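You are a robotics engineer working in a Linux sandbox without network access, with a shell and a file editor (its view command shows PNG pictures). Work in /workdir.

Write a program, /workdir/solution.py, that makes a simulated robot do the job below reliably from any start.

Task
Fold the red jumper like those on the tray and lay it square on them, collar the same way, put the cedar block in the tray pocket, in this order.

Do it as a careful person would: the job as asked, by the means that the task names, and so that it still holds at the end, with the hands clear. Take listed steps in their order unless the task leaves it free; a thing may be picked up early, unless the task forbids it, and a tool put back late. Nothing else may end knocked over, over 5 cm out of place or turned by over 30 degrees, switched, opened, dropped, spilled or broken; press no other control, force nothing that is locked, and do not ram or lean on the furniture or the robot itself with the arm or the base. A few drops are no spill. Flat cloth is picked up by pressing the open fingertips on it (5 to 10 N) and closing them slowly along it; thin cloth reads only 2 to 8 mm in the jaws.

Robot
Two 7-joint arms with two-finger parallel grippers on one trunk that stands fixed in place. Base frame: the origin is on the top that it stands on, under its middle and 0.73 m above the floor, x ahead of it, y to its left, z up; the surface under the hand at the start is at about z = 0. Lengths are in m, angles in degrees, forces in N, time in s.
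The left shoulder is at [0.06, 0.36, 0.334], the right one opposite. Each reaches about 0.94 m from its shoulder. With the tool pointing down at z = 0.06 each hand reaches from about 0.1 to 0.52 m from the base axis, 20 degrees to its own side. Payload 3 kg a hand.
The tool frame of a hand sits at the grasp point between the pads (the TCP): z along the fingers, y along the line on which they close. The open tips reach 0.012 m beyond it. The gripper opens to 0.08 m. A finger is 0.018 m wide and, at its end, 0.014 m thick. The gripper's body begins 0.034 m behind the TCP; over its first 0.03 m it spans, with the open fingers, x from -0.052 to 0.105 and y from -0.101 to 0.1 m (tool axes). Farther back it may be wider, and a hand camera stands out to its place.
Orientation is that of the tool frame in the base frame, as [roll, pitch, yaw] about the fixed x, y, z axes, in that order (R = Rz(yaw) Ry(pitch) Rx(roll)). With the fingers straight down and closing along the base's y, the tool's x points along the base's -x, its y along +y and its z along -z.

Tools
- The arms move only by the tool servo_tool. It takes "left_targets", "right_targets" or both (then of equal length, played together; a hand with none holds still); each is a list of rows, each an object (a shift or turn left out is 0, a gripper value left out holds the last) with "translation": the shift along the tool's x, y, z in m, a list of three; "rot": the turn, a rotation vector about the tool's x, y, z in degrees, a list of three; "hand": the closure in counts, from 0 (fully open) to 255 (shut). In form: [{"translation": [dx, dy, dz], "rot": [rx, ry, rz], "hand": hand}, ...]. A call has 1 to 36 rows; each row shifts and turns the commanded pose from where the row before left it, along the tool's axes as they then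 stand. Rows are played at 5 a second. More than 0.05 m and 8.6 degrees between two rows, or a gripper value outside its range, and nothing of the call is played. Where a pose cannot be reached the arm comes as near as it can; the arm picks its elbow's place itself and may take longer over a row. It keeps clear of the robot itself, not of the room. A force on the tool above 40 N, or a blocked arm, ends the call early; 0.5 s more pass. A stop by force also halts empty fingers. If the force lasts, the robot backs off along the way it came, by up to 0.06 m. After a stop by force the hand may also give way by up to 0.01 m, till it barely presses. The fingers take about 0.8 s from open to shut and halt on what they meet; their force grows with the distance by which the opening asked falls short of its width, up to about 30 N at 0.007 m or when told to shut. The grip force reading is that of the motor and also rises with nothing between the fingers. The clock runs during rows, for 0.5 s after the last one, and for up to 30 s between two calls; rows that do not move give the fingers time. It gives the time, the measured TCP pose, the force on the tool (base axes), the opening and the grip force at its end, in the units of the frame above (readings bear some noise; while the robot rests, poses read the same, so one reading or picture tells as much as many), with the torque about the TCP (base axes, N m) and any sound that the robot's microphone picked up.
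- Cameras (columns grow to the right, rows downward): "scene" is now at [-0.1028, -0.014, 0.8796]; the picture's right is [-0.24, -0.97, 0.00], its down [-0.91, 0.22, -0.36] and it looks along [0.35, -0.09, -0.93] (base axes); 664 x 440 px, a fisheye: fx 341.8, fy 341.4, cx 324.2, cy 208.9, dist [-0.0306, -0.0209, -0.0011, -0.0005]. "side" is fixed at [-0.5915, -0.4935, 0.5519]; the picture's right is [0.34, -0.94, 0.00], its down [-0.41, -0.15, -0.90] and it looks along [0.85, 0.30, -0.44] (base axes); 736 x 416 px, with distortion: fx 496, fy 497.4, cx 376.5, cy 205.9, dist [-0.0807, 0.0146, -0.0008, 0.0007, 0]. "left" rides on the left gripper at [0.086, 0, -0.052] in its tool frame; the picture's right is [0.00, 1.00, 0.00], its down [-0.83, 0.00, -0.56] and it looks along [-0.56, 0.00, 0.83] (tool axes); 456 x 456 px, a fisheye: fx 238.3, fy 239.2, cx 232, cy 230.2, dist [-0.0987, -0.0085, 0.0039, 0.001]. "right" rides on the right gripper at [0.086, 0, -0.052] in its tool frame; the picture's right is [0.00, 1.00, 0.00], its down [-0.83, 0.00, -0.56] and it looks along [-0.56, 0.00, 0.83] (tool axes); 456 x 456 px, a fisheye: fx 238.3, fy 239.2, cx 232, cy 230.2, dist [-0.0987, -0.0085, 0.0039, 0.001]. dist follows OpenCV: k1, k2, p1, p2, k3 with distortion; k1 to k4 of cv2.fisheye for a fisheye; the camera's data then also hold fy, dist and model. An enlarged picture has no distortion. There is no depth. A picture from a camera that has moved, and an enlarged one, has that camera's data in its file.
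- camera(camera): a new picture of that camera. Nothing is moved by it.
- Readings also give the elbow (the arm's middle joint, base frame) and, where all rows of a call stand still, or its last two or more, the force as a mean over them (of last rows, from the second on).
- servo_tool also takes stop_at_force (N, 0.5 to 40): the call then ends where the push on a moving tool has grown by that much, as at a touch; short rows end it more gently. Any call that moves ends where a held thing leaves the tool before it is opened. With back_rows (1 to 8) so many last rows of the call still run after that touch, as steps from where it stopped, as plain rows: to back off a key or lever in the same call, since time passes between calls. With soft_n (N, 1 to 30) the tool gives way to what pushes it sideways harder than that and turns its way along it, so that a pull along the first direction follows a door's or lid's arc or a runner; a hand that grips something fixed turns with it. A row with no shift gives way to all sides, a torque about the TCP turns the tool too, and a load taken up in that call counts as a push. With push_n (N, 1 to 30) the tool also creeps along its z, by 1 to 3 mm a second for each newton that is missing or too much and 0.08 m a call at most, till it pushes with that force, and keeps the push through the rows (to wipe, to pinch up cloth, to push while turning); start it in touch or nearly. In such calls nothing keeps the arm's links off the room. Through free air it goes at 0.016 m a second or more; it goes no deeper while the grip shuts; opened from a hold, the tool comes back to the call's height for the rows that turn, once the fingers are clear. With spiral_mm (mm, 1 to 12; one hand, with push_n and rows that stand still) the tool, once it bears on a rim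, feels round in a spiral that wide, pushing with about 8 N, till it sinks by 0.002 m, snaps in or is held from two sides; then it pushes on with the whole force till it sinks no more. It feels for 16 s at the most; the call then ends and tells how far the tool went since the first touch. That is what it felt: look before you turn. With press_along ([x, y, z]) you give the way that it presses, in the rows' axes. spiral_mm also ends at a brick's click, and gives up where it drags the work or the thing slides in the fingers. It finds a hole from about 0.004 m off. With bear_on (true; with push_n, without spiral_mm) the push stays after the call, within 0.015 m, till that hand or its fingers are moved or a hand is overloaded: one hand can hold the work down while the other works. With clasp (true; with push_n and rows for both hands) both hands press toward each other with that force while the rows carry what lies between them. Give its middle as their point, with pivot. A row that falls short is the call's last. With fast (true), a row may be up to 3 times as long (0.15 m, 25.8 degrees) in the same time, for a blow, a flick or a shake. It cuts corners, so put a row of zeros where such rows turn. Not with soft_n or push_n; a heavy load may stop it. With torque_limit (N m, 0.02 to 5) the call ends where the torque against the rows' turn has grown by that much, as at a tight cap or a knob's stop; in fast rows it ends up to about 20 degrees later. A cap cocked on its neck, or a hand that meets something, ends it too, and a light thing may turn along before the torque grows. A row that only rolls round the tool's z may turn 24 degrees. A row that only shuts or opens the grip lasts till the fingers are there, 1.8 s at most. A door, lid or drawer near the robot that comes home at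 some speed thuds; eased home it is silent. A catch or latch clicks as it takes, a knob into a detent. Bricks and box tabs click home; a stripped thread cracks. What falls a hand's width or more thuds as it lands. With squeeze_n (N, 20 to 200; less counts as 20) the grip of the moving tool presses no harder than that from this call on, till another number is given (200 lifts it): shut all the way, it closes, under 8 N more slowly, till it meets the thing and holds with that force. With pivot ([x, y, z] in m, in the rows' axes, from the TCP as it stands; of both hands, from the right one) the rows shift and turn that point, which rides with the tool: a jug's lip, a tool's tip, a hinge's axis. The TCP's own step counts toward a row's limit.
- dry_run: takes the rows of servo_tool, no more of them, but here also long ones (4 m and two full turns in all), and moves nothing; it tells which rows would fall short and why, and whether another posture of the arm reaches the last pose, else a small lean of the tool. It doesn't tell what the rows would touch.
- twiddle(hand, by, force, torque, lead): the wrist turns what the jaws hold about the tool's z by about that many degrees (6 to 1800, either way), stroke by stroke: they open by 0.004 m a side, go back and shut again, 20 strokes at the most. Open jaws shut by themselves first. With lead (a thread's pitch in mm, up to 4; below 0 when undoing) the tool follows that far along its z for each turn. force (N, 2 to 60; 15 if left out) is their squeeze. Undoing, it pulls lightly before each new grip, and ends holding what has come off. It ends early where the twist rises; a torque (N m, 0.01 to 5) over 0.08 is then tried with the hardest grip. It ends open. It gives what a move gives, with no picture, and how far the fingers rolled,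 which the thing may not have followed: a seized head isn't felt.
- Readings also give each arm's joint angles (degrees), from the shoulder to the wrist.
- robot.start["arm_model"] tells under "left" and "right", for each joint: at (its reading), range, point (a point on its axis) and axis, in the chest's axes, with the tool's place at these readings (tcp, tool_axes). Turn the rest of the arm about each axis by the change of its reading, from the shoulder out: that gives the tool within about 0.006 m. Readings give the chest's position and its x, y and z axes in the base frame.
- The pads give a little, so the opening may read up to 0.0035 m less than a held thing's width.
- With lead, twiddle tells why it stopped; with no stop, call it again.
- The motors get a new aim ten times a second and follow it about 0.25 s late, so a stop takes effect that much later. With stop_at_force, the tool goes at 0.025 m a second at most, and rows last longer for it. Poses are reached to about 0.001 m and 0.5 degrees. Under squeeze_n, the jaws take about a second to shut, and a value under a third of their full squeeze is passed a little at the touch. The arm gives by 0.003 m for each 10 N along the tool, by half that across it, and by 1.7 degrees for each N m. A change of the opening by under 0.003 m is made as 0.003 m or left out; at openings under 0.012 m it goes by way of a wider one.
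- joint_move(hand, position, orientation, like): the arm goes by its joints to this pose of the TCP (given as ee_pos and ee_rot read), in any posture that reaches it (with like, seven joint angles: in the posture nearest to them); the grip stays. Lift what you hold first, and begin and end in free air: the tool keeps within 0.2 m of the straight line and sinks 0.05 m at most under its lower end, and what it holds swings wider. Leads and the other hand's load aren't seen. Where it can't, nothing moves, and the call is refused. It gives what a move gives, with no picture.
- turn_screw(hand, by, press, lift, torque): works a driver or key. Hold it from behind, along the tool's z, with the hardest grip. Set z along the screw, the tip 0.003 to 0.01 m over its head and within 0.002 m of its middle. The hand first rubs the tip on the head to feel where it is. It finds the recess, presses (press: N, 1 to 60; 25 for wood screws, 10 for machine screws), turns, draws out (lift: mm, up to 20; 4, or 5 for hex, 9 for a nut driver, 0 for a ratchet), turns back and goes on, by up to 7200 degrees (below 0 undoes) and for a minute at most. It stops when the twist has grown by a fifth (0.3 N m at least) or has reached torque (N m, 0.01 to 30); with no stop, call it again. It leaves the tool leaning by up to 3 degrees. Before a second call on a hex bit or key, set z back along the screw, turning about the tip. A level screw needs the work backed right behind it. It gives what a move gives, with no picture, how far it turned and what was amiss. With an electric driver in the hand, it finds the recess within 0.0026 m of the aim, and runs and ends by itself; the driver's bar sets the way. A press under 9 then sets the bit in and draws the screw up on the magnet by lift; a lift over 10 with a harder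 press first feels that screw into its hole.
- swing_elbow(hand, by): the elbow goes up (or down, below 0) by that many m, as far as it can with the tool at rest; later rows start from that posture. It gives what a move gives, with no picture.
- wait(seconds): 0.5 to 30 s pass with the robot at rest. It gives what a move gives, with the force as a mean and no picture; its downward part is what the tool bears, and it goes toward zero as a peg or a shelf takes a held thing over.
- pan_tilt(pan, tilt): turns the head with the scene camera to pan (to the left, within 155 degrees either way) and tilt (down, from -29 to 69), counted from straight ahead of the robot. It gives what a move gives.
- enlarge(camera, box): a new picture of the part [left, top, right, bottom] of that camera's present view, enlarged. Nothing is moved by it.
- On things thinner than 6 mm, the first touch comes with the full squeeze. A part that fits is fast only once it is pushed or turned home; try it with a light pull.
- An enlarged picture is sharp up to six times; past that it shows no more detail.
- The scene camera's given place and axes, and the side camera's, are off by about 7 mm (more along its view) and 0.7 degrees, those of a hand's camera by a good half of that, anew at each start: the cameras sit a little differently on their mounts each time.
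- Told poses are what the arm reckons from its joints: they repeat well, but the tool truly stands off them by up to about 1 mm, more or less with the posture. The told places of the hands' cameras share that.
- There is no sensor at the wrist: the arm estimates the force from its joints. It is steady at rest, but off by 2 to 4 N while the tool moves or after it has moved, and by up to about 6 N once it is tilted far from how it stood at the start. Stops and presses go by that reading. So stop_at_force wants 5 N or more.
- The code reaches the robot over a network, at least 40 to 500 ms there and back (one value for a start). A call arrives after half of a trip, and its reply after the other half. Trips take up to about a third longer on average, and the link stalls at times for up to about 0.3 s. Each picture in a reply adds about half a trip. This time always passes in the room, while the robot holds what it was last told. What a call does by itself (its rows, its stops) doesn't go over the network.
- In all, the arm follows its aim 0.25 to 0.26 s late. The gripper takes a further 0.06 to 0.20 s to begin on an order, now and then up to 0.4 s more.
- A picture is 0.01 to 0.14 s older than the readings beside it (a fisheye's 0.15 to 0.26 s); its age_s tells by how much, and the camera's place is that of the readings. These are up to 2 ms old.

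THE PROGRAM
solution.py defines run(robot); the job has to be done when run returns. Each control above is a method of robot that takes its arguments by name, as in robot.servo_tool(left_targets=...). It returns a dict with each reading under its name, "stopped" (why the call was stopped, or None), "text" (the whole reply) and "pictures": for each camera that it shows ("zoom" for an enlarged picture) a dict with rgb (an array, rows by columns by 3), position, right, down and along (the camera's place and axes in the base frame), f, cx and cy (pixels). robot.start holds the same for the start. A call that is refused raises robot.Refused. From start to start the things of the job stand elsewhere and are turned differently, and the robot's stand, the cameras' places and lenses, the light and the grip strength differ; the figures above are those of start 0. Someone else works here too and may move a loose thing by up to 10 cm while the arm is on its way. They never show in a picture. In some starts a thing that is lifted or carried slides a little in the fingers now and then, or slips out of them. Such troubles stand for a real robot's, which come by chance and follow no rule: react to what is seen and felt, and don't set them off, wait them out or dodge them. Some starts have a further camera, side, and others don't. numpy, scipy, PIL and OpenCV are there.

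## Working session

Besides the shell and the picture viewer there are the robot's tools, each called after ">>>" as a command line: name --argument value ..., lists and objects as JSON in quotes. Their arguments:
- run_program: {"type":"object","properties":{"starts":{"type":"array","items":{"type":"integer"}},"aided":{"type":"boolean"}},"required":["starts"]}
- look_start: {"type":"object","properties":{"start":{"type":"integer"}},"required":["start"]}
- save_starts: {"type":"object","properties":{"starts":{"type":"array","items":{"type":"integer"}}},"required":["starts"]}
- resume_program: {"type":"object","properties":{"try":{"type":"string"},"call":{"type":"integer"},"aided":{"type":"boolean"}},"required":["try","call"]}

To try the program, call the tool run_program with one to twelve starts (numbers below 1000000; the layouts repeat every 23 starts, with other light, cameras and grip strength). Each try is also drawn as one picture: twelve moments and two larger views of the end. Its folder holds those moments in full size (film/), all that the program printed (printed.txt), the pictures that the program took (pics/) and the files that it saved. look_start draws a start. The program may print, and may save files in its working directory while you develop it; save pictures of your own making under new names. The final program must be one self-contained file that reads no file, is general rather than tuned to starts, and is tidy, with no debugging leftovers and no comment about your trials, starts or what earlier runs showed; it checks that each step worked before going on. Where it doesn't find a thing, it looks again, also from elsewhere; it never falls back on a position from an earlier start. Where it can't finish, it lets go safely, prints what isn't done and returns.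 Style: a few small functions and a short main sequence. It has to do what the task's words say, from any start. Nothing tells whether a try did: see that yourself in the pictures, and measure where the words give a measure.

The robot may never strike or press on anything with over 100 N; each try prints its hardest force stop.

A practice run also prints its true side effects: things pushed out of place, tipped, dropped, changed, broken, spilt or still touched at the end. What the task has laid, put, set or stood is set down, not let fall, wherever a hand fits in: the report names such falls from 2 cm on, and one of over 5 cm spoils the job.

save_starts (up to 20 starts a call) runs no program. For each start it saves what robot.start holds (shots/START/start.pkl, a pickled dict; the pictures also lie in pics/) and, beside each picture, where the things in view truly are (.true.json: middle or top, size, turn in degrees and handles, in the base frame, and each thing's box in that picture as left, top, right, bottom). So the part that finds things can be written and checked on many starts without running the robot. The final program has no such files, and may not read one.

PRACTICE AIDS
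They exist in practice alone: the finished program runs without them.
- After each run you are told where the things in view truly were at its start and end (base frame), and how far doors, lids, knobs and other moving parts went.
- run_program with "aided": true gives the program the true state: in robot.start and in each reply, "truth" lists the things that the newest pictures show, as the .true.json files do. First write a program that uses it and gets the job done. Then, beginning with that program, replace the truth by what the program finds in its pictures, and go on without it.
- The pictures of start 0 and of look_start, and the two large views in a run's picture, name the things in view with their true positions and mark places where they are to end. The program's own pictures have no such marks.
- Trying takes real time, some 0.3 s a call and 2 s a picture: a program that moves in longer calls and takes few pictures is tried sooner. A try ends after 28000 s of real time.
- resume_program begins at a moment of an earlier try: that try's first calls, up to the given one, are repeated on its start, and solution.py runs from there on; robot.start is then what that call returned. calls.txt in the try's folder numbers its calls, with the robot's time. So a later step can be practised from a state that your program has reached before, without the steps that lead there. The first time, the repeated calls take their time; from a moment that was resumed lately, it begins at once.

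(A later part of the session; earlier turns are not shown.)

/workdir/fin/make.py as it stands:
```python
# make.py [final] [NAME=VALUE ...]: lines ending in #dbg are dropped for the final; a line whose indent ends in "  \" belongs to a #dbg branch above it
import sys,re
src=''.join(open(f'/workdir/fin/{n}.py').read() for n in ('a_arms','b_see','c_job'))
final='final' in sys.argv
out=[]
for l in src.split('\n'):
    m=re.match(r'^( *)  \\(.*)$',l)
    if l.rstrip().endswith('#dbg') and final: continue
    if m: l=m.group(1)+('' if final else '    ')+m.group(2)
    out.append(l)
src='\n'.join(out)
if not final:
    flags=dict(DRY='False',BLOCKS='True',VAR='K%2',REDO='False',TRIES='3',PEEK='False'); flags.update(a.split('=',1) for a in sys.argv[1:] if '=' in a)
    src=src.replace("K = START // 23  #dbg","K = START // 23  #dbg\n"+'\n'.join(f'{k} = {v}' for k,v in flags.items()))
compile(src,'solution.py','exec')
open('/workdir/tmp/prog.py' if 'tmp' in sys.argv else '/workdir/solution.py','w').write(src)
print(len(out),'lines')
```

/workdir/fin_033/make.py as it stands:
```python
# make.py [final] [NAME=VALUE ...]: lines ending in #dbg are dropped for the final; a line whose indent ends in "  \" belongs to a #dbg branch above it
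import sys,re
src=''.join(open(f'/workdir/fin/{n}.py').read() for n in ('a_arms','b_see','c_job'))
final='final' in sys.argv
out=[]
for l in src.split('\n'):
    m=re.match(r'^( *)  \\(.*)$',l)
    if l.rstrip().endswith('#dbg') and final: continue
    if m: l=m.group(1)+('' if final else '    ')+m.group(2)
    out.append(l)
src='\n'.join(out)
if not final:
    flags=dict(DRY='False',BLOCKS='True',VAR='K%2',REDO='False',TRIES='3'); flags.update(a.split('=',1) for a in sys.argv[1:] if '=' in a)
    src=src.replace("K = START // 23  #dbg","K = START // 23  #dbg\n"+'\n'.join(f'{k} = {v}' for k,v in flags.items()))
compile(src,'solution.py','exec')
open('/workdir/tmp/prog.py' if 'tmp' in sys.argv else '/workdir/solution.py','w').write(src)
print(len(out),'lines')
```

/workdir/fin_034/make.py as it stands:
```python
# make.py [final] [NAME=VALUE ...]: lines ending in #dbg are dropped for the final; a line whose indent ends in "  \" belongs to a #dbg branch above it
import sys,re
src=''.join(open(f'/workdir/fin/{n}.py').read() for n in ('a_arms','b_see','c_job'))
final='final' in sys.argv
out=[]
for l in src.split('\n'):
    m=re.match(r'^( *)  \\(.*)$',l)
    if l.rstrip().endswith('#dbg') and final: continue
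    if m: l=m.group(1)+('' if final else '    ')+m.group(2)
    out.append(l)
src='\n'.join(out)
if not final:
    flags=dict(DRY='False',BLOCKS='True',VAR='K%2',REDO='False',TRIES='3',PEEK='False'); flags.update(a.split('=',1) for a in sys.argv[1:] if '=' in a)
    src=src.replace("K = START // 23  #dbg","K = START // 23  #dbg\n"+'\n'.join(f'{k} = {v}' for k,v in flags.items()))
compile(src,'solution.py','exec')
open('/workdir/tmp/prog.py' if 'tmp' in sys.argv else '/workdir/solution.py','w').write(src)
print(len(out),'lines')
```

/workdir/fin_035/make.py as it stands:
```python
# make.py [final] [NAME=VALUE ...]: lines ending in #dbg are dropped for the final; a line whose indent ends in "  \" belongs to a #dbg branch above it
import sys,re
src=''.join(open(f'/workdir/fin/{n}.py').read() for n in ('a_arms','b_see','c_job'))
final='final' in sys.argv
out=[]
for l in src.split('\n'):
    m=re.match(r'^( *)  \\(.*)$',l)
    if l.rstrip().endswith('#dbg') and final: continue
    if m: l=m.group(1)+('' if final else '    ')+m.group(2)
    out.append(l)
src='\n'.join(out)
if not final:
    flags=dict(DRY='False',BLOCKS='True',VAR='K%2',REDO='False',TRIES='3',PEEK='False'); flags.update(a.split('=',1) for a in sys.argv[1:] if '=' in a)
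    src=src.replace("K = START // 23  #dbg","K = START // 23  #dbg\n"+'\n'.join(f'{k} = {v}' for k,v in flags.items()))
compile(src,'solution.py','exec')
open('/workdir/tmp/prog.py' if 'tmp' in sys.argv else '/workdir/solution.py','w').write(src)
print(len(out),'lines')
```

>>> run_program --starts '[215,209,219,222,226,217,218,221,225,227,228,229]' --aided true

```text
start 215: the program ran to its end; ended at 342 s after 167 calls; force stops 2, the hardest at 40 N; side effects: none; picture: runs/035_start215/film.png
truly, at the start (base frame, m): red jumper middle [0.257, 0.582, 0.023], its own corners (two of the hem, then the upper outer ends) [[0.291, 0.521, 0.003], [0.166, 0.667, 0.003], [0.251, 0.654, 0.035], [0.287, 0.564, 0.001]], the middle of its top edge [0.194, 0.581, 0.004], 19% lying open; cedar block middle [0.339, 0.055, 0.011], turned 35.0 degrees; tray pocket top [0.112, -0.125, 0.006], turned 88.0 degrees; folded grey jumper middle [0.291, -0.126, 0.044], turned 89.0 degrees
truly, at the end (base frame, m): red jumper middle [0.301, -0.107, 0.069], its own corners (two of the hem, then the upper outer ends) [[0.233, -0.032, 0.073], [0.209, -0.193, 0.071], [0.213, -0.053, 0.06], [0.275, -0.194, 0.059]], the middle of its top edge [0.256, -0.058, 0.09], 24% lying open; cedar block middle [0.099, -0.125, 0.017], turned 89.0 degrees; tray pocket top [0.112, -0.125, 0.006], turned 88.0 degrees; folded grey jumper middle [0.291, -0.126, 0.044], turned 89.0 degrees; folded cream jumper middle [0.284, -0.133, 0.019], turned 87.0 degrees; knitwear tray middle [0.233, -0.129, 0.015], turned 88.0 degrees
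Not done: the jumper doesn't lie neatly on the pile (the jumper's edges are off those of the pile)

start 209: the program ran to its end; ended at 665 s after 293 calls; force stops 1, the hardest at 40 N; side effects: none; picture: runs/035_start209/film.png
truly, at the start (base frame, m): red jumper middle [0.268, 0.689, 0.023], its own corners (two of the hem, then the upper outer ends) [[0.296, 0.624, 0.003], [0.184, 0.78, 0.003], [0.268, 0.76, 0.035], [0.296, 0.667, 0.001]], the middle of its top edge [0.205, 0.692, 0.004], 18% lying open; cedar block middle [0.408, 0.178, 0.011], turned -119.0 degrees; tray pocket top [0.141, -0.059, 0.006], turned 96.0 degrees; folded grey jumper middle [0.319, -0.034, 0.044], turned 98.0 degrees; folded cream jumper middle [0.317, -0.048, 0.019], turned 95.0 degrees; knitwear tray middle [0.262, -0.046, 0.015], turned 96.0 degrees
truly, at the end (base frame, m): red jumper middle [0.313, -0.031, 0.069], its own corners (two of the hem, then the upper outer ends) [[0.24, -0.1, 0.06], [0.227, 0.029, 0.065], [0.28, -0.078, 0.069], [0.238, 0.023, 0.058]], the middle of its top edge [0.239, -0.043, 0.062], 23% lying open; cedar block middle [0.149, -0.052, 0.017], turned -84.0 degrees; tray pocket top [0.142, -0.059, 0.006], turned 96.0 degrees; folded grey jumper middle [0.319, -0.034, 0.044], turned 98.0 degrees; knitwear tray middle [0.262, -0.046, 0.015], turned 96.0 degrees; folded cream jumper middle [0.317, -0.048, 0.019], turned 95.0 degrees
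Hanging the jumper up again: its collar lay on top

start 219: the program ran to its end; ended at 392 s after 187 calls; force stops 1, the hardest at 40 N; side effects: none; picture: runs/035_start219/film.png
truly, at the start (base frame, m): red jumper middle [0.232, 0.577, 0.023], its own corners (two of the hem, then the upper outer ends) [[0.287, 0.534, 0.003], [0.114, 0.618, 0.003], [0.198, 0.64, 0.035], [0.266, 0.572, 0.001]], the middle of its top edge [0.174, 0.551, 0.004], 19% lying open; cedar block middle [0.37, 0.164, 0.011], turned 79.0 degrees; tray pocket top [0.134, -0.065, 0.006], turned 85.0 degrees; folded grey jumper middle [0.313, -0.076, 0.044], turned 86.0 degrees; folded cream jumper middle [0.304, -0.083, 0.019], turned 83.0 degrees; knitwear tray middle [0.255, -0.076, 0.015], turned 85.0 degrees
truly, at the end (base frame, m): red jumper middle [0.31, -0.07, 0.069], its own corners (two of the hem, then the upper outer ends) [[0.235, -0.015, 0.067], [0.221, -0.142, 0.066], [0.242, -0.013, 0.058], [0.265, -0.103, 0.069]], the middle of its top edge [0.221, -0.074, 0.065], 24% lying open; cedar block middle [0.13, -0.066, 0.017], turned -95.0 degrees; tray pocket top [0.134, -0.065, 0.006], turned 85.0 degrees; folded grey jumper middle [0.313, -0.076, 0.044], turned 86.0 degrees; knitwear tray middle [0.255, -0.076, 0.015], turned 85.0 degrees; folded cream jumper middle [0.304, -0.083, 0.019], turned 83.0 degrees
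Hanging the jumper up again: it didn't lie flat

start 222: the program ran to its end; ended at 352 s after 165 calls; force stops 2, the hardest at 40 N; side effects: none; picture: runs/035_start222/film.png
truly, at the start (base frame, m): red jumper middle [0.232, 0.616, 0.023], its own corners (two of the hem, then the upper outer ends) [[0.242, 0.547, 0.003], [0.173, 0.726, 0.003], [0.25, 0.685, 0.035], [0.253, 0.589, 0.001]], the middle of its top edge [0.171, 0.636, 0.004], 19% lying open; cedar block middle [0.373, 0.129, 0.011], turned -94.0 degrees; tray pocket top [0.139, -0.088, 0.006], turned 100.0 degrees; folded grey jumper middle [0.315, -0.053, 0.044], turned 101.0 degrees; folded cream jumper middle [0.313, -0.072, 0.019], turned 98.0 degrees; knitwear tray middle [0.258, -0.068, 0.015], turned 100.0 degrees
truly, at the end (base frame, m): red jumper middle [0.311, -0.051, 0.069], its own corners (two of the hem, then the upper outer ends) [[0.222, -0.018, 0.06], [0.25, -0.139, 0.062], [0.231, -0.015, 0.058], [0.269, -0.103, 0.067]], the middle of its top edge [0.216, -0.062, 0.061], 24% lying open; cedar block middle [0.14, -0.086, 0.017], turned 100.0 degrees; tray pocket top [0.139, -0.088, 0.006], turned 100.0 degrees; folded grey jumper middle [0.315, -0.053, 0.044], turned 101.0 degrees; knitwear tray middle [0.258, -0.068, 0.015], turned 100.0 degrees; folded cream jumper middle [0.313, -0.072, 0.019], turned 98.0 degrees

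start 226: the program ran to its end; ended at 365 s after 166 calls; force stops 1, the hardest at 40 N; side effects: none; picture: runs/035_start226/film.png
truly, at the start (base frame, m): red jumper middle [0.216, 0.577, 0.023], its own corners (two of the hem, then the upper outer ends) [[0.257, 0.52, 0.003], [0.114, 0.649, 0.003], [0.201, 0.647, 0.035], [0.248, 0.563, 0.001]], the middle of its top edge [0.153, 0.567, 0.004], 19% lying open; cedar block middle [0.376, 0.154, 0.011], turned 99.0 degrees; tray pocket top [0.111, -0.036, 0.006], turned 87.0 degrees; folded grey jumper middle [0.29, -0.041, 0.044], turned 88.0 degrees; folded cream jumper middle [0.282, -0.048, 0.019], turned 85.0 degrees
truly, at the end (base frame, m): red jumper middle [0.284, -0.041, 0.069], its own corners (two of the hem, then the upper outer ends) [[0.206, 0.029, 0.066], [0.205, -0.115, 0.064], [0.24, 0.038, 0.058], [0.235, -0.071, 0.067]], the middle of its top edge [0.194, -0.041, 0.057], 24% lying open; cedar block middle [0.116, -0.07, 0.017], turned -91.0 degrees; tray pocket top [0.111, -0.036, 0.006], turned 87.0 degrees; folded grey jumper middle [0.29, -0.041, 0.044], turned 88.0 degrees; folded cream jumper middle [0.282, -0.049, 0.019], turned 85.0 degrees; knitwear tray middle [0.232, -0.043, 0.015], turned 87.0 degrees

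start 217: the program ran to its end; ended at 379 s after 178 calls; force stops 0; side effects: none; picture: runs/035_start217/film.png
truly, at the start (base frame, m): red jumper middle [0.112, -0.597, 0.023], its own corners (two of the hem, then the upper outer ends) [[0.058, -0.552, 0.003], [0.228, -0.642, 0.003], [0.143, -0.661, 0.035], [0.078, -0.59, 0.001]], the middle of its top edge [0.17, -0.572, 0.004], 19% lying open; cedar block middle [0.033, -0.135, 0.011], turned 132.0 degrees; tray pocket top [0.365, 0.146, 0.006], turned -64.0 degrees; folded grey jumper middle [0.206, 0.062, 0.044], turned -63.0 degrees; knitwear tray middle [0.256, 0.092, 0.015], turned -64.0 degrees; folded cream jumper middle [0.205, 0.08, 0.019], turned -65.0 degrees
truly, at the end (base frame, m): red jumper middle [0.203, 0.062, 0.07], its own corners (two of the hem, then the upper outer ends) [[0.305, 0.041, 0.059], [0.258, 0.148, 0.066], [0.291, 0.021, 0.058], [0.223, 0.121, 0.066]], the middle of its top edge [0.279, 0.1, 0.06], 24% lying open; cedar block middle [0.357, 0.146, 0.017], turned 116.0 degrees; tray pocket top [0.365, 0.146, 0.006], turned -64.0 degrees; folded grey jumper middle [0.206, 0.062, 0.044], turned -63.0 degrees; knitwear tray middle [0.256, 0.092, 0.015], turned -64.0 degrees; folded cream jumper middle [0.205, 0.08, 0.019], turned -65.0 degrees

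start 218: the program ran to its end; ended at 225 s after 109 calls; force stops 1, the hardest at 40 N; side effects: none; picture: runs/035_start218/film.png
truly, at the start (base frame, m): red jumper middle [0.148, -0.609, 0.023], its own corners (two of the hem, then the upper outer ends) [[0.133, -0.541, 0.003], [0.214, -0.715, 0.003], [0.135, -0.679, 0.035], [0.125, -0.583, 0.001]], the middle of its top edge [0.21, -0.625, 0.004], 18% lying open; cedar block middle [0.017, -0.133, 0.011], turned -87.0 degrees; tray pocket top [0.378, 0.045, 0.006], turned -110.0 degrees; knitwear tray middle [0.263, 0.086, 0.015], turned -110.0 degrees; folded grey jumper middle [0.207, 0.1, 0.044], turned -108.0 degrees; folded cream jumper middle [0.212, 0.105, 0.019], turned -111.0 degrees
truly, at the end (base frame, m): red jumper middle [0.458, -0.381, 0.008], its own corners (two of the hem, then the upper outer ends) [[0.507, -0.005, 0.009], [0.483, -0.755, 0.004], [0.388, -0.523, 0.001], [0.427, -0.215, 0.001]], the middle of its top edge [0.35, -0.364, 0.006], 50% lying open; cedar block middle [0.377, 0.04, 0.017], turned 71.0 degrees; tray pocket top [0.378, 0.045, 0.006], turned -110.0 degrees; folded grey jumper middle [0.207, 0.1, 0.044], turned -108.0 degrees; knitwear tray middle [0.263, 0.086, 0.015], turned -110.0 degrees; folded cream jumper middle [0.212, 0.105, 0.019], turned -111.0 degrees
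Not done: the jumper doesn't lie neatly on the pile (the body isn't folded in half)

start 221: the program ran to its end; ended at 375 s after 169 calls; force stops 1, the hardest at 40 N; side effects: none; picture: runs/035_start221/film.png
truly, at the start (base frame, m): red jumper middle [0.149, -0.587, 0.023], its own corners (two of the hem, then the upper outer ends) [[0.107, -0.531, 0.003], [0.252, -0.657, 0.003], [0.165, -0.657, 0.035], [0.118, -0.573, 0.001]], the middle of its top edge [0.212, -0.576, 0.004], 19% lying open; cedar block middle [0.034, -0.174, 0.011], turned -56.0 degrees; tray pocket top [0.396, -0.024, 0.006], turned -78.0 degrees; knitwear tray middle [0.278, -0.05, 0.015], turned -78.0 degrees; folded grey jumper middle [0.222, -0.067, 0.044], turned -77.0 degrees
truly, at the end (base frame, m): red jumper middle [0.322, -0.383, 0.02], its own corners (two of the hem, then the upper outer ends) [[0.347, -0.368, 0.056], [0.376, -0.236, 0.005], [0.334, -0.412, 0.04], [0.349, -0.282, 0.01]], the middle of its top edge [0.317, -0.36, 0.023], 22% lying open; cedar block middle [0.391, -0.031, 0.017], turned 101.0 degrees; tray pocket top [0.396, -0.024, 0.006], turned -78.0 degrees; folded grey jumper middle [0.222, -0.067, 0.044], turned -77.0 degrees; knitwear tray middle [0.278, -0.05, 0.015], turned -78.0 degrees; folded cream jumper middle [0.223, -0.046, 0.019], turned -79.0 degrees
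Not done: the jumper doesn't lie neatly on the pile (a hand fell short)

start 225: the program ran to its end; ended at 376 s after 198 calls; force stops 0; side effects: none; picture: runs/035_start225/film.png
truly, at the start (base frame, m): red jumper middle [0.098, -0.665, 0.023], its own corners (two of the hem, then the upper outer ends) [[0.056, -0.609, 0.003], [0.201, -0.735, 0.003], [0.114, -0.735, 0.035], [0.067, -0.651, 0.001]], the middle of its top edge [0.161, -0.654, 0.004], 19% lying open; cedar block middle [0.013, -0.188, 0.011], turned -63.0 degrees; tray pocket top [0.368, 0.154, 0.006], turned -69.0 degrees; knitwear tray middle [0.254, 0.111, 0.015], turned -69.0 degrees; folded grey jumper middle [0.202, 0.086, 0.044], turned -68.0 degrees; folded cream jumper middle [0.202, 0.105, 0.019], turned -71.0 degrees
truly, at the end (base frame, m): red jumper middle [0.202, 0.088, 0.071], its own corners (two of the hem, then the upper outer ends) [[0.301, 0.058, 0.067], [0.265, 0.167, 0.068], [0.269, 0.033, 0.058], [0.227, 0.145, 0.063]], the middle of its top edge [0.283, 0.104, 0.061], 22% lying open; cedar block middle [0.363, 0.155, 0.017], turned -69.0 degrees; tray pocket top [0.368, 0.154, 0.006], turned -69.0 degrees; folded grey jumper middle [0.202, 0.086, 0.044], turned -68.0 degrees; knitwear tray middle [0.254, 0.111, 0.015], turned -69.0 degrees; folded cream jumper middle [0.202, 0.105, 0.019], turned -71.0 degrees

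start 227: the program ran to its end; ended at 245 s after 109 calls; force stops 0; side effects: none; picture: runs/035_start227/film.png
truly, at the start (base frame, m): red jumper middle [0.176, -0.58, 0.023], its own corners (two of the hem, then the upper outer ends) [[0.139, -0.521, 0.003], [0.274, -0.658, 0.003], [0.187, -0.651, 0.035], [0.146, -0.563, 0.001]], the middle of its top edge [0.24, -0.575, 0.004], 19% lying open; cedar block middle [0.015, -0.164, 0.011], turned -42.0 degrees; tray pocket top [0.367, 0.058, 0.006], turned -105.0 degrees
truly, at the end (base frame, m): red jumper middle [0.469, -0.386, 0.009], its own corners (two of the hem, then the upper outer ends) [[0.513, -0.005, 0.01], [0.488, -0.759, 0.004], [0.401, -0.529, 0.001], [0.456, -0.22, 0.001]], the middle of its top edge [0.373, -0.366, 0.002], 46% lying open; cedar block middle [0.364, 0.06, 0.017], turned 75.0 degrees; tray pocket top [0.367, 0.058, 0.006], turned -105.0 degrees; folded grey jumper middle [0.192, 0.098, 0.044], turned -104.0 degrees; knitwear tray middle [0.249, 0.088, 0.015], turned -105.0 degrees; folded cream jumper middle [0.198, 0.104, 0.019], turned -106.0 degrees
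Not done: the jumper doesn't lie neatly on the pile (the body isn't folded in half)

start 228: the program ran to its end; ended at 363 s after 174 calls; force stops 0; side effects: none; picture: runs/035_start228/film.png
truly, at the start (base frame, m): red jumper middle [0.085, -0.594, 0.023], its own corners (two of the hem, then the upper outer ends) [[0.048, -0.535, 0.003], [0.183, -0.672, 0.003], [0.096, -0.665, 0.035], [0.055, -0.577, 0.001]], the middle of its top edge [0.149, -0.589, 0.004], 19% lying open; cedar block middle [-0.004, -0.186, 0.011], turned -44.0 degrees; tray pocket top [0.377, 0.033, 0.006], turned -77.0 degrees; knitwear tray middle [0.259, 0.005, 0.015], turned -77.0 degrees; folded grey jumper middle [0.204, -0.013, 0.044], turned -76.0 degrees; folded cream jumper middle [0.205, 0.008, 0.019], turned -78.0 degrees
truly, at the end (base frame, m): red jumper middle [0.208, -0.037, 0.073], its own corners (two of the hem, then the upper outer ends) [[0.143, 0.006, 0.069], [0.261, 0.057, 0.081], [0.129, -0.003, 0.102], [0.235, 0.017, 0.081]], the middle of its top edge [0.192, 0.036, 0.059], 22% lying open; cedar block middle [0.374, 0.029, 0.017], turned 102.0 degrees; tray pocket top [0.377, 0.033, 0.006], turned -77.0 degrees; folded grey jumper middle [0.204, -0.013, 0.044], turned -76.0 degrees; knitwear tray middle [0.259, 0.005, 0.015], turned -77.0 degrees; folded cream jumper middle [0.205, 0.008, 0.019], turned -78.0 degrees
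Not done: the jumper doesn't lie neatly on the pile (a hand fell short)

start 229: the program ran to its end; ended at 372 s after 177 calls; force stops 0; side effects: none; picture: runs/035_start229/film.png
truly, at the start (base frame, m): red jumper middle [0.143, -0.652, 0.023], its own corners (two of the hem, then the upper outer ends) [[0.138, -0.581, 0.003], [0.192, -0.766, 0.003], [0.119, -0.719, 0.035], [0.124, -0.623, 0.001]], the middle of its top edge [0.202, -0.676, 0.004], 19% lying open; cedar block middle [0.029, -0.136, 0.011], turned 151.0 degrees; tray pocket top [0.38, 0.025, 0.006], turned -93.0 degrees; knitwear tray middle [0.259, 0.03, 0.015], turned -93.0 degrees; folded grey jumper middle [0.201, 0.028, 0.044], turned -91.0 degrees; folded cream jumper middle [0.209, 0.035, 0.019], turned -94.0 degrees
truly, at the end (base frame, m): red jumper middle [0.202, 0.024, 0.071], its own corners (two of the hem, then the upper outer ends) [[0.277, -0.031, 0.068], [0.269, 0.095, 0.069], [0.27, -0.033, 0.058], [0.236, 0.044, 0.066]], the middle of its top edge [0.288, 0.046, 0.062], 22% lying open; cedar block middle [0.384, 0.024, 0.017], turned -92.0 degrees; tray pocket top [0.38, 0.025, 0.006], turned -93.0 degrees; folded grey jumper middle [0.201, 0.028, 0.044], turned -91.0 degrees; knitwear tray middle [0.259, 0.03, 0.015], turned -93.0 degrees; folded cream jumper middle [0.209, 0.035, 0.019], turned -94.0 degrees
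```

```bash
cd /workdir; for s in runs/035_start*; do echo "== $s"; grep -E "^(Tlay|shoulders|hem|package|outline|FINAL|MISSED|tips|SHORT|STUCK|REDO|cuff \[|table)|Trouble:|MEET|meet|out of reach" $s/log.txt | grep -v swing_elbow | cut -c1-200; done
```

```text
== runs/035_start209
table 0.457 rim 0.088 pile [ 0.313 -0.035] [-0.994 -0.11 ] [0.172 0.18 ]
SHORT 0.103
<run_path>.Trouble: stopped in row 4 (left hand): the held thing left the tool; the commanded pose is now the measured one
cuff [0.324 0.406] beyond 0.137 92.229
cuff [0.363 0.31 ] beyond 0.042 108.435
cuff [0.314 0.497] beyond 0.229 97.233
cuff [0.372 0.247] beyond -0.021 89.325
cuff [0.34  0.205] beyond -0.063 92.069
Tlay [0.23 0.29] turn -1.747 lengths [0.202 0.198] hem 0.252 neck [0.002 0.146] 0.006 cuff 1
shoulders [0.09  0.034]
<run_path>.Trouble: its collar lay on top
cuff [0.318 0.224] beyond -0.044 102.146
cuff [0.38  0.202] beyond -0.067 95.138
Tlay [0.237 0.287] turn -2.702 lengths [0.206 0.204] hem 0.25 neck [-0.007  0.142] 0.002 cuff 0
shoulders [0.013 0.01 ]
hem [0.204 0.283] turn -1.903 lengths [0.178 0.172] hem 0.256 neck [-0.003  0.178] caps [-0.162  0.131  0.159  0.139]
table 0.463 rim 0.085 pile [ 0.32  -0.039] [-0.993 -0.117] [0.173 0.176]
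table 0.461 rim 0.09 pile [ 0.318 -0.031] [-0.995 -0.102] [0.173 0.177]
outline [-0.096  0.095] [0.002 0.182] [0.012 0.183] ends [-0.096  0.094] [-0.096  0.094]
outline [-0.088  0.104] [-0.008  0.173] [0.004 0.18 ] ends [-0.088  0.104] [-0.087  0.103]
package [0.003 0.179] [-0.092  0.1  ] 0.192 length 0.175
tips [ 0.061  0.137 -0.058  0.137] aside 0.002 half 0.064
FINAL size [0.183 0.169] pile [0.172 0.18 ] off [-0.     0.011  0.01  -0.001] fill 0.971 neck 0.057 shoulders 0.025 truth [-0.087 -0.082  0.079 -0.074  0.092  0.088 -0.08   0.087] 0.106 0.071
FINAL size [0.185 0.172] pile [0.172 0.18 ] off [-0.     0.013  0.01   0.003] fill 0.959 neck 0.03 shoulders 0.023 truth [-0.087 -0.082  0.08  -0.073  0.091  0.088 -0.081  0.089] 0.09 0.069
== runs/035_start215
table 0.419 rim -0.02 pile [ 0.293 -0.133] [-1.     0.022] [0.18  0.185]
cuff [0.345 0.144] beyond -0.056 89.208
Tlay [0.205 0.194] turn -0.97 lengths [0.21  0.208] hem 0.258 neck [0.004 0.146] 0.002 cuff 1
shoulders [0.018 0.014]
hem [0.172 0.195] turn 1.793 lengths [0.186 0.178] hem 0.256 neck [-0.006  0.183] caps [ 0.158  0.14  -0.164  0.126]
table 0.421 rim -0.009 pile [ 0.297 -0.124] [-1.     0.014] [0.178 0.18 ]
table 0.411 rim -0.012 pile [ 0.285 -0.126] [-1.     0.012] [0.181 0.183]
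outline [-0.102  0.102] [-0.004  0.179] [-0.    0.18] ends [-0.098  0.095] [-0.102  0.106]
outline [-0.11   0.095] [-0.006  0.178] [-0.002  0.173] ends [-0.104  0.088] [-0.109  0.099]
package [-0.003  0.177] [-0.106  0.099] 0.205 length 0.182
tips [ 0.062  0.138 -0.062  0.139] aside 0.0 half 0.066
FINAL size [0.196 0.193] pile [0.18  0.185] off [ 0.016  0.032 -0.018 -0.01 ] fill 0.845 neck 0.077 shoulders 0.172 truth [-0.061 -0.117  0.103 -0.073  0.098  0.077 -0.069  0.078] 0.101 0.07
FINAL size [0.198 0.193] pile [0.18  0.185] off [ 0.014  0.032 -0.018 -0.01 ] fill 0.84 neck 0.056 shoulders 0.171 truth [-0.061 -0.117  0.103 -0.073  0.099  0.078 -0.069  0.078] 0.1 0.069
<run_path>.Trouble: the jumper's edges are off those of the pile
== runs/035_start217
table 0.627 rim 0.044 pile [ 0.206 -0.066] [ 0.902 -0.431] [0.176 0.183]
cuff [0.479 0.143] beyond -0.081 93.156
Tlay [0.488 0.387] turn 0.0 lengths [0.208 0.204] hem 0.254 neck [0.003 0.147] 0.002 cuff 1
shoulders [0.034 0.025]
hem [0.51  0.394] turn 0.0 lengths [0.178 0.177] hem 0.249 neck [-0.003  0.176] caps [ 0.157  0.127 -0.163  0.128]
table 0.625 rim 0.05 pile [ 0.208 -0.061] [ 0.894 -0.447] [0.177 0.184]
table 0.624 rim 0.047 pile [ 0.202 -0.063] [ 0.894 -0.447] [0.177 0.184]
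outline [-0.107  0.09 ] [-0.001  0.174] [0.    0.164] ends [-0.106  0.09 ] [-0.104  0.09 ]
outline [-0.096  0.102] [-0.008  0.166] [-0.008  0.166] ends [-0.096  0.1  ] [-0.092  0.102]
package [-0.004  0.167] [-0.101  0.096] 0.198 length 0.177
tips [ 0.062  0.13  -0.057  0.128] aside 0.002 half 0.064
FINAL size [0.197 0.167] pile [0.176 0.183] off [-0.009  0.012  0.004 -0.011] fill 0.926 neck 0.075 shoulders 0.039 truth [-0.096 -0.07   0.069 -0.086  0.109  0.058 -0.082  0.068] 0.106 0.073
FINAL size [0.199 0.176] pile [0.176 0.183] off [-0.011  0.012  0.006 -0.001] fill 0.938 neck 0.045 shoulders 0.029 truth [-0.097 -0.07   0.076 -0.079  0.112  0.06  -0.089  0.08 ] 0.091 0.07
== runs/035_start218
table 0.619 rim 0.08 pile [ 0.209 -0.096] [0.944 0.331] [0.174 0.186]
cuff [0.429 0.257] beyond -0.004 105.099
Tlay [0.491 0.393] turn 2.713 lengths [0.223 0.218] hem 0.254 neck [-0.024  0.132] 0.002 cuff 1
shoulders [0.016 0.028]
hem [0.514 0.397] turn -0.0 lengths [0.16  0.156] hem 0.279 neck [-0.033  0.164] caps [ 0.126  0.126 -0.182  0.087]
<run_path>.Trouble: the body isn't folded in half
== runs/035_start219
table 0.465 rim 0.04 pile [ 0.311 -0.078] [-0.996  0.088] [0.174 0.183]
cuff [0.371 0.181] beyond -0.039 95.143
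Tlay [0.218 0.216] turn -6.707 lengths [0.165 0.188] hem 0.224 neck [0.038 0.17 ] 0.002 cuff 1
<run_path>.Trouble: it didn't lie flat
cuff [0.337 0.157] beyond -0.063 89.287
Tlay [0.252 0.237] turn -1.749 lengths [0.204 0.202] hem 0.251 neck [-0.001  0.146] 0.002 cuff 1
shoulders [0.017 0.025]
hem [0.222 0.237] turn -1.73 lengths [0.186 0.185] hem 0.26 neck [0.001 0.183] caps [ 0.16   0.131 -0.161  0.136]
table 0.467 rim 0.041 pile [ 0.314 -0.077] [-0.996  0.092] [0.174 0.178]
table 0.461 rim 0.043 pile [ 0.309 -0.077] [-0.997  0.071] [0.177 0.179]
outline [-0.09   0.102] [-0.004  0.182] [0.004 0.185] ends [-0.09   0.102] [-0.086  0.101]
outline [-0.092  0.1  ] [-0.006  0.18 ] [0.   0.18] ends [-0.093  0.1  ] [-0.088  0.099]
package [-0.001  0.181] [-0.091  0.101] 0.192 length 0.185
tips [ 0.062  0.144 -0.06   0.145] aside 0.001 half 0.065
FINAL size [0.182 0.179] pile [0.174 0.183] off [0.002 0.009 0.006 0.002] fill 0.955 neck 0.045 shoulders 0.023 truth [-0.078 -0.088  0.099 -0.07   0.096  0.082 -0.073  0.085] 0.102 0.069
FINAL size [0.182 0.187] pile [0.174 0.183] off [0.001 0.009 0.007 0.011] fill 0.935 neck 0.048 shoulders 0.025 truth [-0.078 -0.088  0.099 -0.069  0.1    0.082 -0.073  0.087] 0.088 0.069
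== runs/035_start221
table 0.623 rim 0.167 pile [0.219 0.059] [ 0.979 -0.206] [0.179 0.184]
cuff [0.419 0.314] beyond -0.016 101.564
Tlay [0.475 0.384] turn 3.738 lengths [0.21  0.205] hem 0.252 neck [-0.005  0.138] 0.002 cuff 1
shoulders [0.031 0.03 ]
hem [0.507 0.389] turn 4.378 lengths [0.175 0.168] hem 0.255 neck [-0.006  0.176] caps [ 0.153  0.126 -0.167  0.119]
table 0.631 rim 0.174 pile [0.226 0.06 ] [-0.981  0.196] [0.176 0.182]
table 0.619 rim 0.175 pile [0.219 0.069] [ 0.981 -0.196] [0.176 0.181]
outline [-0.1    0.104] [-0.004  0.167] [-0.012  0.162] ends [-0.103  0.095] [-0.098  0.104]
outline [-0.096  0.108] [0.001 0.171] [-0.007  0.169] ends [-0.099  0.099] [-0.093  0.109]
package [-0.006  0.167] [-0.098  0.106] 0.204 length 0.172
tips [ 0.062  0.13  -0.058  0.127] aside 0.002 half 0.064
[135] servo_tool real 215 sim 309.6  ['right hand out of reach, approached as far as the arm can: row 9 (row 9: the arm would meet the other arm; short by 0.005 m and 2.0 degrees)']
STUCK 8 27
[138] servo_tool real 43 sim 314.6  ['right hand out of reach, approached as far as the arm can: row 1 (row 1: the arm would meet the other arm; short by 0.015 m and 5.0 degrees)']
STUCK 0 23
[141] servo_tool real 57 sim 318.2  ['right hand out of reach, approached as far as the arm can: row 1 (row 1: the arm would meet the other arm; short by 0.015 m and 5.0 degrees)']
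SHORT 0.139
<run_path>.Trouble: a hand fell short
== runs/035_start222
table 0.465 rim 0.071 pile [ 0.313 -0.055] [-0.986 -0.164] [0.177 0.185]
cuff [0.367 0.169] beyond -0.082 90.345
Tlay [0.243 0.267] turn -0.97 lengths [0.208 0.208] hem 0.256 neck [-0.001  0.15 ] 0.002 cuff 1
shoulders [0.023 0.024]
hem [0.206 0.263] turn 0.0 lengths [0.186 0.184] hem 0.255 neck [0.001 0.193] caps [ 0.162  0.146 -0.157  0.144]
table 0.469 rim 0.074 pile [ 0.317 -0.055] [-0.984 -0.179] [0.179 0.181]
table 0.465 rim 0.078 pile [ 0.314 -0.052] [-0.984 -0.178] [0.179 0.181]
outline [-0.101  0.093] [0.012 0.19 ] [0.014 0.194] ends [-0.103  0.093] [-0.099  0.093]
outline [-0.089  0.105] [0.    0.174] [0.006 0.19 ] ends [-0.091  0.105] [-0.087  0.105]
package [0.008 0.187] [-0.095  0.099] 0.194 length 0.185
tips [ 0.061  0.14  -0.057  0.14 ] aside 0.002 half 0.063
FINAL size [0.188 0.169] pile [0.177 0.185] off [-0.003  0.008  0.011 -0.005] fill 0.994 neck 0.091 shoulders 0.024 truth [-0.091 -0.082  0.094 -0.065  0.094  0.086 -0.084  0.076] 0.104 0.07
FINAL size [0.189 0.185] pile [0.177 0.185] off [-0.004  0.008  0.012  0.012] fill 0.971 neck 0.076 shoulders 0.02 truth [-0.091 -0.082  0.094 -0.065  0.097  0.087 -0.086  0.077] 0.094 0.069
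== runs/035_start225
table 0.633 rim 0.025 pile [ 0.206 -0.088] [ 0.936 -0.351] [0.176 0.182]
<run_path>.Trouble: the fingers landed on the block
cuff [0.504 0.156] beyond -0.049 89.098
Tlay [0.499 0.381] turn -0.957 lengths [0.206 0.203] hem 0.255 neck [0.002 0.15 ] 0.002 cuff 1
shoulders [0.024 0.036]
hem [0.52  0.382] turn 0.0 lengths [0.182 0.184] hem 0.257 neck [0.004 0.18 ] caps [ 0.162  0.128 -0.156  0.133]
table 0.621 rim 0.033 pile [ 0.206 -0.084] [ 0.926 -0.376] [0.176 0.184]
table 0.623 rim 0.011 pile [ 0.201 -0.089] [ 0.93  -0.367] [0.177 0.184]
outline [-0.102  0.094] [-0.008  0.171] [-0.01  0.17] ends [-0.106  0.092] [-0.098  0.096]
outline [-0.09   0.108] [-0.008  0.166] [-0.006  0.176] ends [-0.092  0.106] [-0.086  0.11 ]
package [-0.008  0.171] [-0.096  0.101] 0.197 length 0.183
tips [ 0.063  0.137 -0.057  0.135] aside 0.003 half 0.064
FINAL size [0.197 0.168] pile [0.176 0.182] off [-0.007  0.015  0.009 -0.005] fill 0.896 neck 0.074 shoulders 0.022 truth [-0.092 -0.064  0.084 -0.073  0.11   0.053 -0.07   0.081] 0.107 0.074
FINAL size [0.197 0.171] pile [0.176 0.182] off [-0.009  0.012  0.008 -0.003] fill 0.914 neck 0.058 shoulders 0.021 truth [-0.091 -0.064  0.085 -0.072  0.107  0.062 -0.077  0.084] 0.099 0.071
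== runs/035_start226
table 0.457 rim 0.07 pile [ 0.284 -0.042] [-0.998  0.062] [0.175 0.181]
cuff [0.293 0.183] beyond -0.067 79.93
Tlay [0.23  0.267] turn -1.683 lengths [0.206 0.202] hem 0.253 neck [-0.002  0.152] 0.002 cuff 1
shoulders [0.027 0.023]
hem [0.197 0.272] turn -0.969 lengths [0.188 0.182] hem 0.242 neck [-0.008  0.192] caps [ 0.154  0.143 -0.165  0.143]
table 0.467 rim 0.064 pile [ 0.29 -0.05] [-0.998  0.062] [0.175 0.179]
table 0.463 rim 0.084 pile [ 0.289 -0.036] [-1.     0.013] [0.179 0.181]
outline [-0.098  0.098] [0.005 0.188] [0.006 0.18 ] ends [-0.104  0.095] [-0.093  0.104]
outline [-0.09   0.106] [0.005 0.182] [0.008 0.19 ] ends [-0.095  0.103] [-0.085  0.113]
package [0.006 0.185] [-0.094  0.102] 0.197 length 0.185
tips [ 0.062  0.139 -0.058  0.138] aside 0.002 half 0.064
FINAL size [0.194 0.177] pile [0.175 0.181] off [-0.006  0.014  0.01   0.006] fill 0.945 neck 0.079 shoulders 0.022 truth [ 0.082 -0.08   0.094  0.071 -0.088  0.087 -0.1   -0.074] 0.097 0.069
FINAL size [0.193 0.178] pile [0.175 0.181] off [-0.006  0.012  0.01   0.007] fill 0.956 neck 0.066 shoulders 0.024 truth [ 0.082 -0.08   0.097  0.067 -0.089  0.087 -0.1   -0.073] 0.09 0.069
[158] dry_run real 2 sim None  ["left hand would fall short: row 12, 13 (row 12: the arm would meet the robot's body; short by 0.004 m and 0.0 degrees; another posture of the arm reaches the last pose
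== runs/035_start227
table 0.622 rim 0.06 pile [ 0.189 -0.102] [0.967 0.254] [0.177 0.191]
cuff [0.431 0.24 ] beyond -0.001 96.398
Tlay [0.498 0.397] turn 3.665 lengths [0.233 0.224] hem 0.259 neck [-0.024  0.118] 0.003 cuff 1
shoulders [0.024 0.024]
hem [0.513 0.401] turn 3.046 lengths [0.145 0.137] hem 0.258 neck [-0.028  0.142] caps [ 0.134  0.105 -0.178  0.067]
<run_path>.Trouble: the body isn't folded in half
== runs/035_start228
table 0.625 rim 0.116 pile [0.204 0.01 ] [ 0.977 -0.214] [0.174 0.182]
cuff [0.437 0.3  ] beyond 0.004 105.075
Tlay [0.508 0.394] turn 3.398 lengths [0.212 0.207] hem 0.252 neck [-0.012  0.136] 0.002 cuff 1
shoulders [0.024 0.012]
hem [0.542 0.403] turn 3.487 lengths [0.176 0.168] hem 0.258 neck [-0.018  0.176] caps [ 0.143  0.133 -0.179  0.123]
table 0.623 rim 0.12 pile [0.205 0.011] [-0.973  0.232] [0.175 0.182]
table 0.623 rim 0.117 pile [0.203 0.012] [ 0.978 -0.208] [0.174 0.182]
outline [-0.099  0.09 ] [0.008 0.179] [0.01  0.174] ends [-0.094  0.087] [-0.096  0.09 ]
outline [-0.1   0.09] [-0.005  0.166] [-0.004  0.162] ends [-0.096  0.088] [-0.096  0.089]
package [0.002 0.17 ] [-0.1   0.09] 0.189 length 0.172
tips [ 0.062  0.125 -0.059  0.124] aside 0.001 half 0.064
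[138] servo_tool real 56 sim 303.2  ["right hand out of reach, approached as far as the arm can: row 11 (row 11: the arm would meet the robot's body; short by 0.011 m and 0.0 degrees)"]
SHORT 0.02
[141] servo_tool real 11 sim 305.5  ["right hand out of reach, approached as far as the arm can: row 1 (row 1: the arm would meet the robot's body; short by 0.012 m and 3.0 degrees)"]
STUCK 0 12
[144] servo_tool real 13 sim 308.4  ["right hand out of reach, approached as far as the arm can: row 1 (row 1: the arm would meet the robot's body; short by 0.012 m and 3.0 degrees)"]
STUCK 0 13
[147] servo_tool real 13 sim 311.3  ["right hand out of reach, approached as far as the arm can: row 1 (row 1: the arm would meet the robot's body; short by 0.012 m and 3.0 degrees)"]
SHORT 0.125
<run_path>.Trouble: a hand fell short
== runs/035_start229
table 0.627 rim 0.096 pile [ 0.201 -0.023] [0.999 0.04 ] [0.175 0.185]
cuff [0.438 0.263] beyond -0.013 106.646
Tlay [0.493 0.387] turn 3.487 lengths [0.215 0.21 ] hem 0.255 neck [-0.013  0.137] 0.002 cuff 1
shoulders [0.019 0.025]
hem [0.529 0.392] turn 3.986 lengths [0.177 0.168] hem 0.252 neck [-0.017  0.181] caps [ 0.143  0.135 -0.177  0.125]
table 0.617 rim 0.092 pile [ 0.198 -0.028] [0.999 0.048] [0.176 0.184]
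table 0.636 rim 0.092 pile [ 0.204 -0.027] [0.999 0.04 ] [0.176 0.183]
outline [-0.087  0.096] [0.005 0.182] [0.005 0.172] ends [-0.087  0.094] [-0.084  0.094]
outline [-0.093  0.089] [-0.004  0.173] [-0.006  0.162] ends [-0.094  0.087] [-0.09   0.087]
package [0.    0.172] [-0.09   0.092] 0.182 length 0.172
tips [ 0.062  0.128 -0.06   0.128] aside 0.001 half 0.065
FINAL size [0.182 0.177] pile [0.175 0.185] off [-0.     0.007  0.006 -0.002] fill 0.932 neck 0.044 shoulders 0.023 truth [-0.059 -0.091  0.092 -0.063  0.086  0.087 -0.09   0.061] 0.099 0.073
FINAL size [0.183 0.179] pile [0.175 0.185] off [-0.003  0.006  0.007  0.001] fill 0.936 neck 0.046 shoulders 0.024 truth [-0.06  -0.091  0.093 -0.064  0.087  0.09  -0.091  0.067] 0.095 0.071
```

```bash
cd /workdir; python3 dev/raw.py 035 Tlay,open,hem 400 3 218,227,215; cp tmp/m.png tmp/m1.png; python3 fin/make.py tmp; python3 dev/t11.py 035 | head -12 | cut -c1-250
```

```text
9
1007 lines
035_start209 pile est err [0.003 0.001] -2.1 red centre [0.004 0.006] size 0 yaw -8.0 neck [0.002 0.08 ] 0.062 top 0.09 corners [[-0.087, -0.079], [0.08, -0.076], [0.098, 0.084], [-0.075, 0.092]]
035_start215 pile est err [-0.     0.007] 0.3 red centre [ 0.019 -0.009] size 0 yaw 1.0 neck [0.067 0.037] 0.09 top 0.1 corners [[-0.061, -0.111], [0.103, -0.066], [0.098, 0.086], [-0.07, 0.085]]
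035_start217 pile est err [-0.003 -0.003] 0.4 red centre [-0.001 -0.003] size 0 yaw 27.0 neck [-0.001  0.082] 0.06 top 0.091 corners [[-0.101, -0.072], [0.072, -0.083], [0.11, 0.056], [-0.092, 0.078]]
035_start219 pile est err [-0.001  0.004] -0.1 red centre [0.006 0.003] size 0 yaw 4.0 neck [-0.004  0.092] 0.065 top 0.088 corners [[-0.079, -0.085], [0.098, -0.065], [0.099, 0.085], [-0.075, 0.091]]
035_start222 pile est err [0.001 0.001] -0.7 red centre [0.003 0.004] size 0 yaw -11.0 neck [0.01  0.099] 0.061 top 0.094 corners [[-0.091, -0.08], [0.094, -0.065], [0.099, 0.087], [-0.084, 0.078]]
035_start225 pile est err [-0.003  0.   ] 0.5 red centre [-0.002  0.001] size 0 yaw 22.0 neck [0.014 0.082] 0.061 top 0.099 corners [[-0.095, -0.063], [0.082, -0.073], [0.105, 0.061], [-0.079, 0.085]]
035_start226 pile est err [0.005 0.001] 1.3 red centre [-0.     0.006] size 0 yaw 2.0 neck [-0.003  0.096] 0.057 top 0.09 corners [[0.089, -0.077], [0.101, 0.07], [-0.086, 0.086], [-0.093, -0.074]]
035_start229 pile est err [0.001 0.003] 1.3 red centre [0.004 0.001] size 0 yaw -1.0 neck [-0.02   0.087] 0.062 top 0.095 corners [[-0.062, -0.086], [0.092, -0.062], [0.089, 0.092], [-0.088, 0.072]]
{'name': 'red jumper', 'centre': array([ 0.202, -0.024,  0.071]), 'corners': array([[ 0.116, -0.091,  0.08 ],
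       [ 0.137,  0.063,  0.073],
       [ 0.291,  0.063,  0.074],
       [ 0.275, -0.115,  0.082]]), 'top_z': 0.095, 'own_corners': array([[ 0.277,  0.031,  0.068],
```

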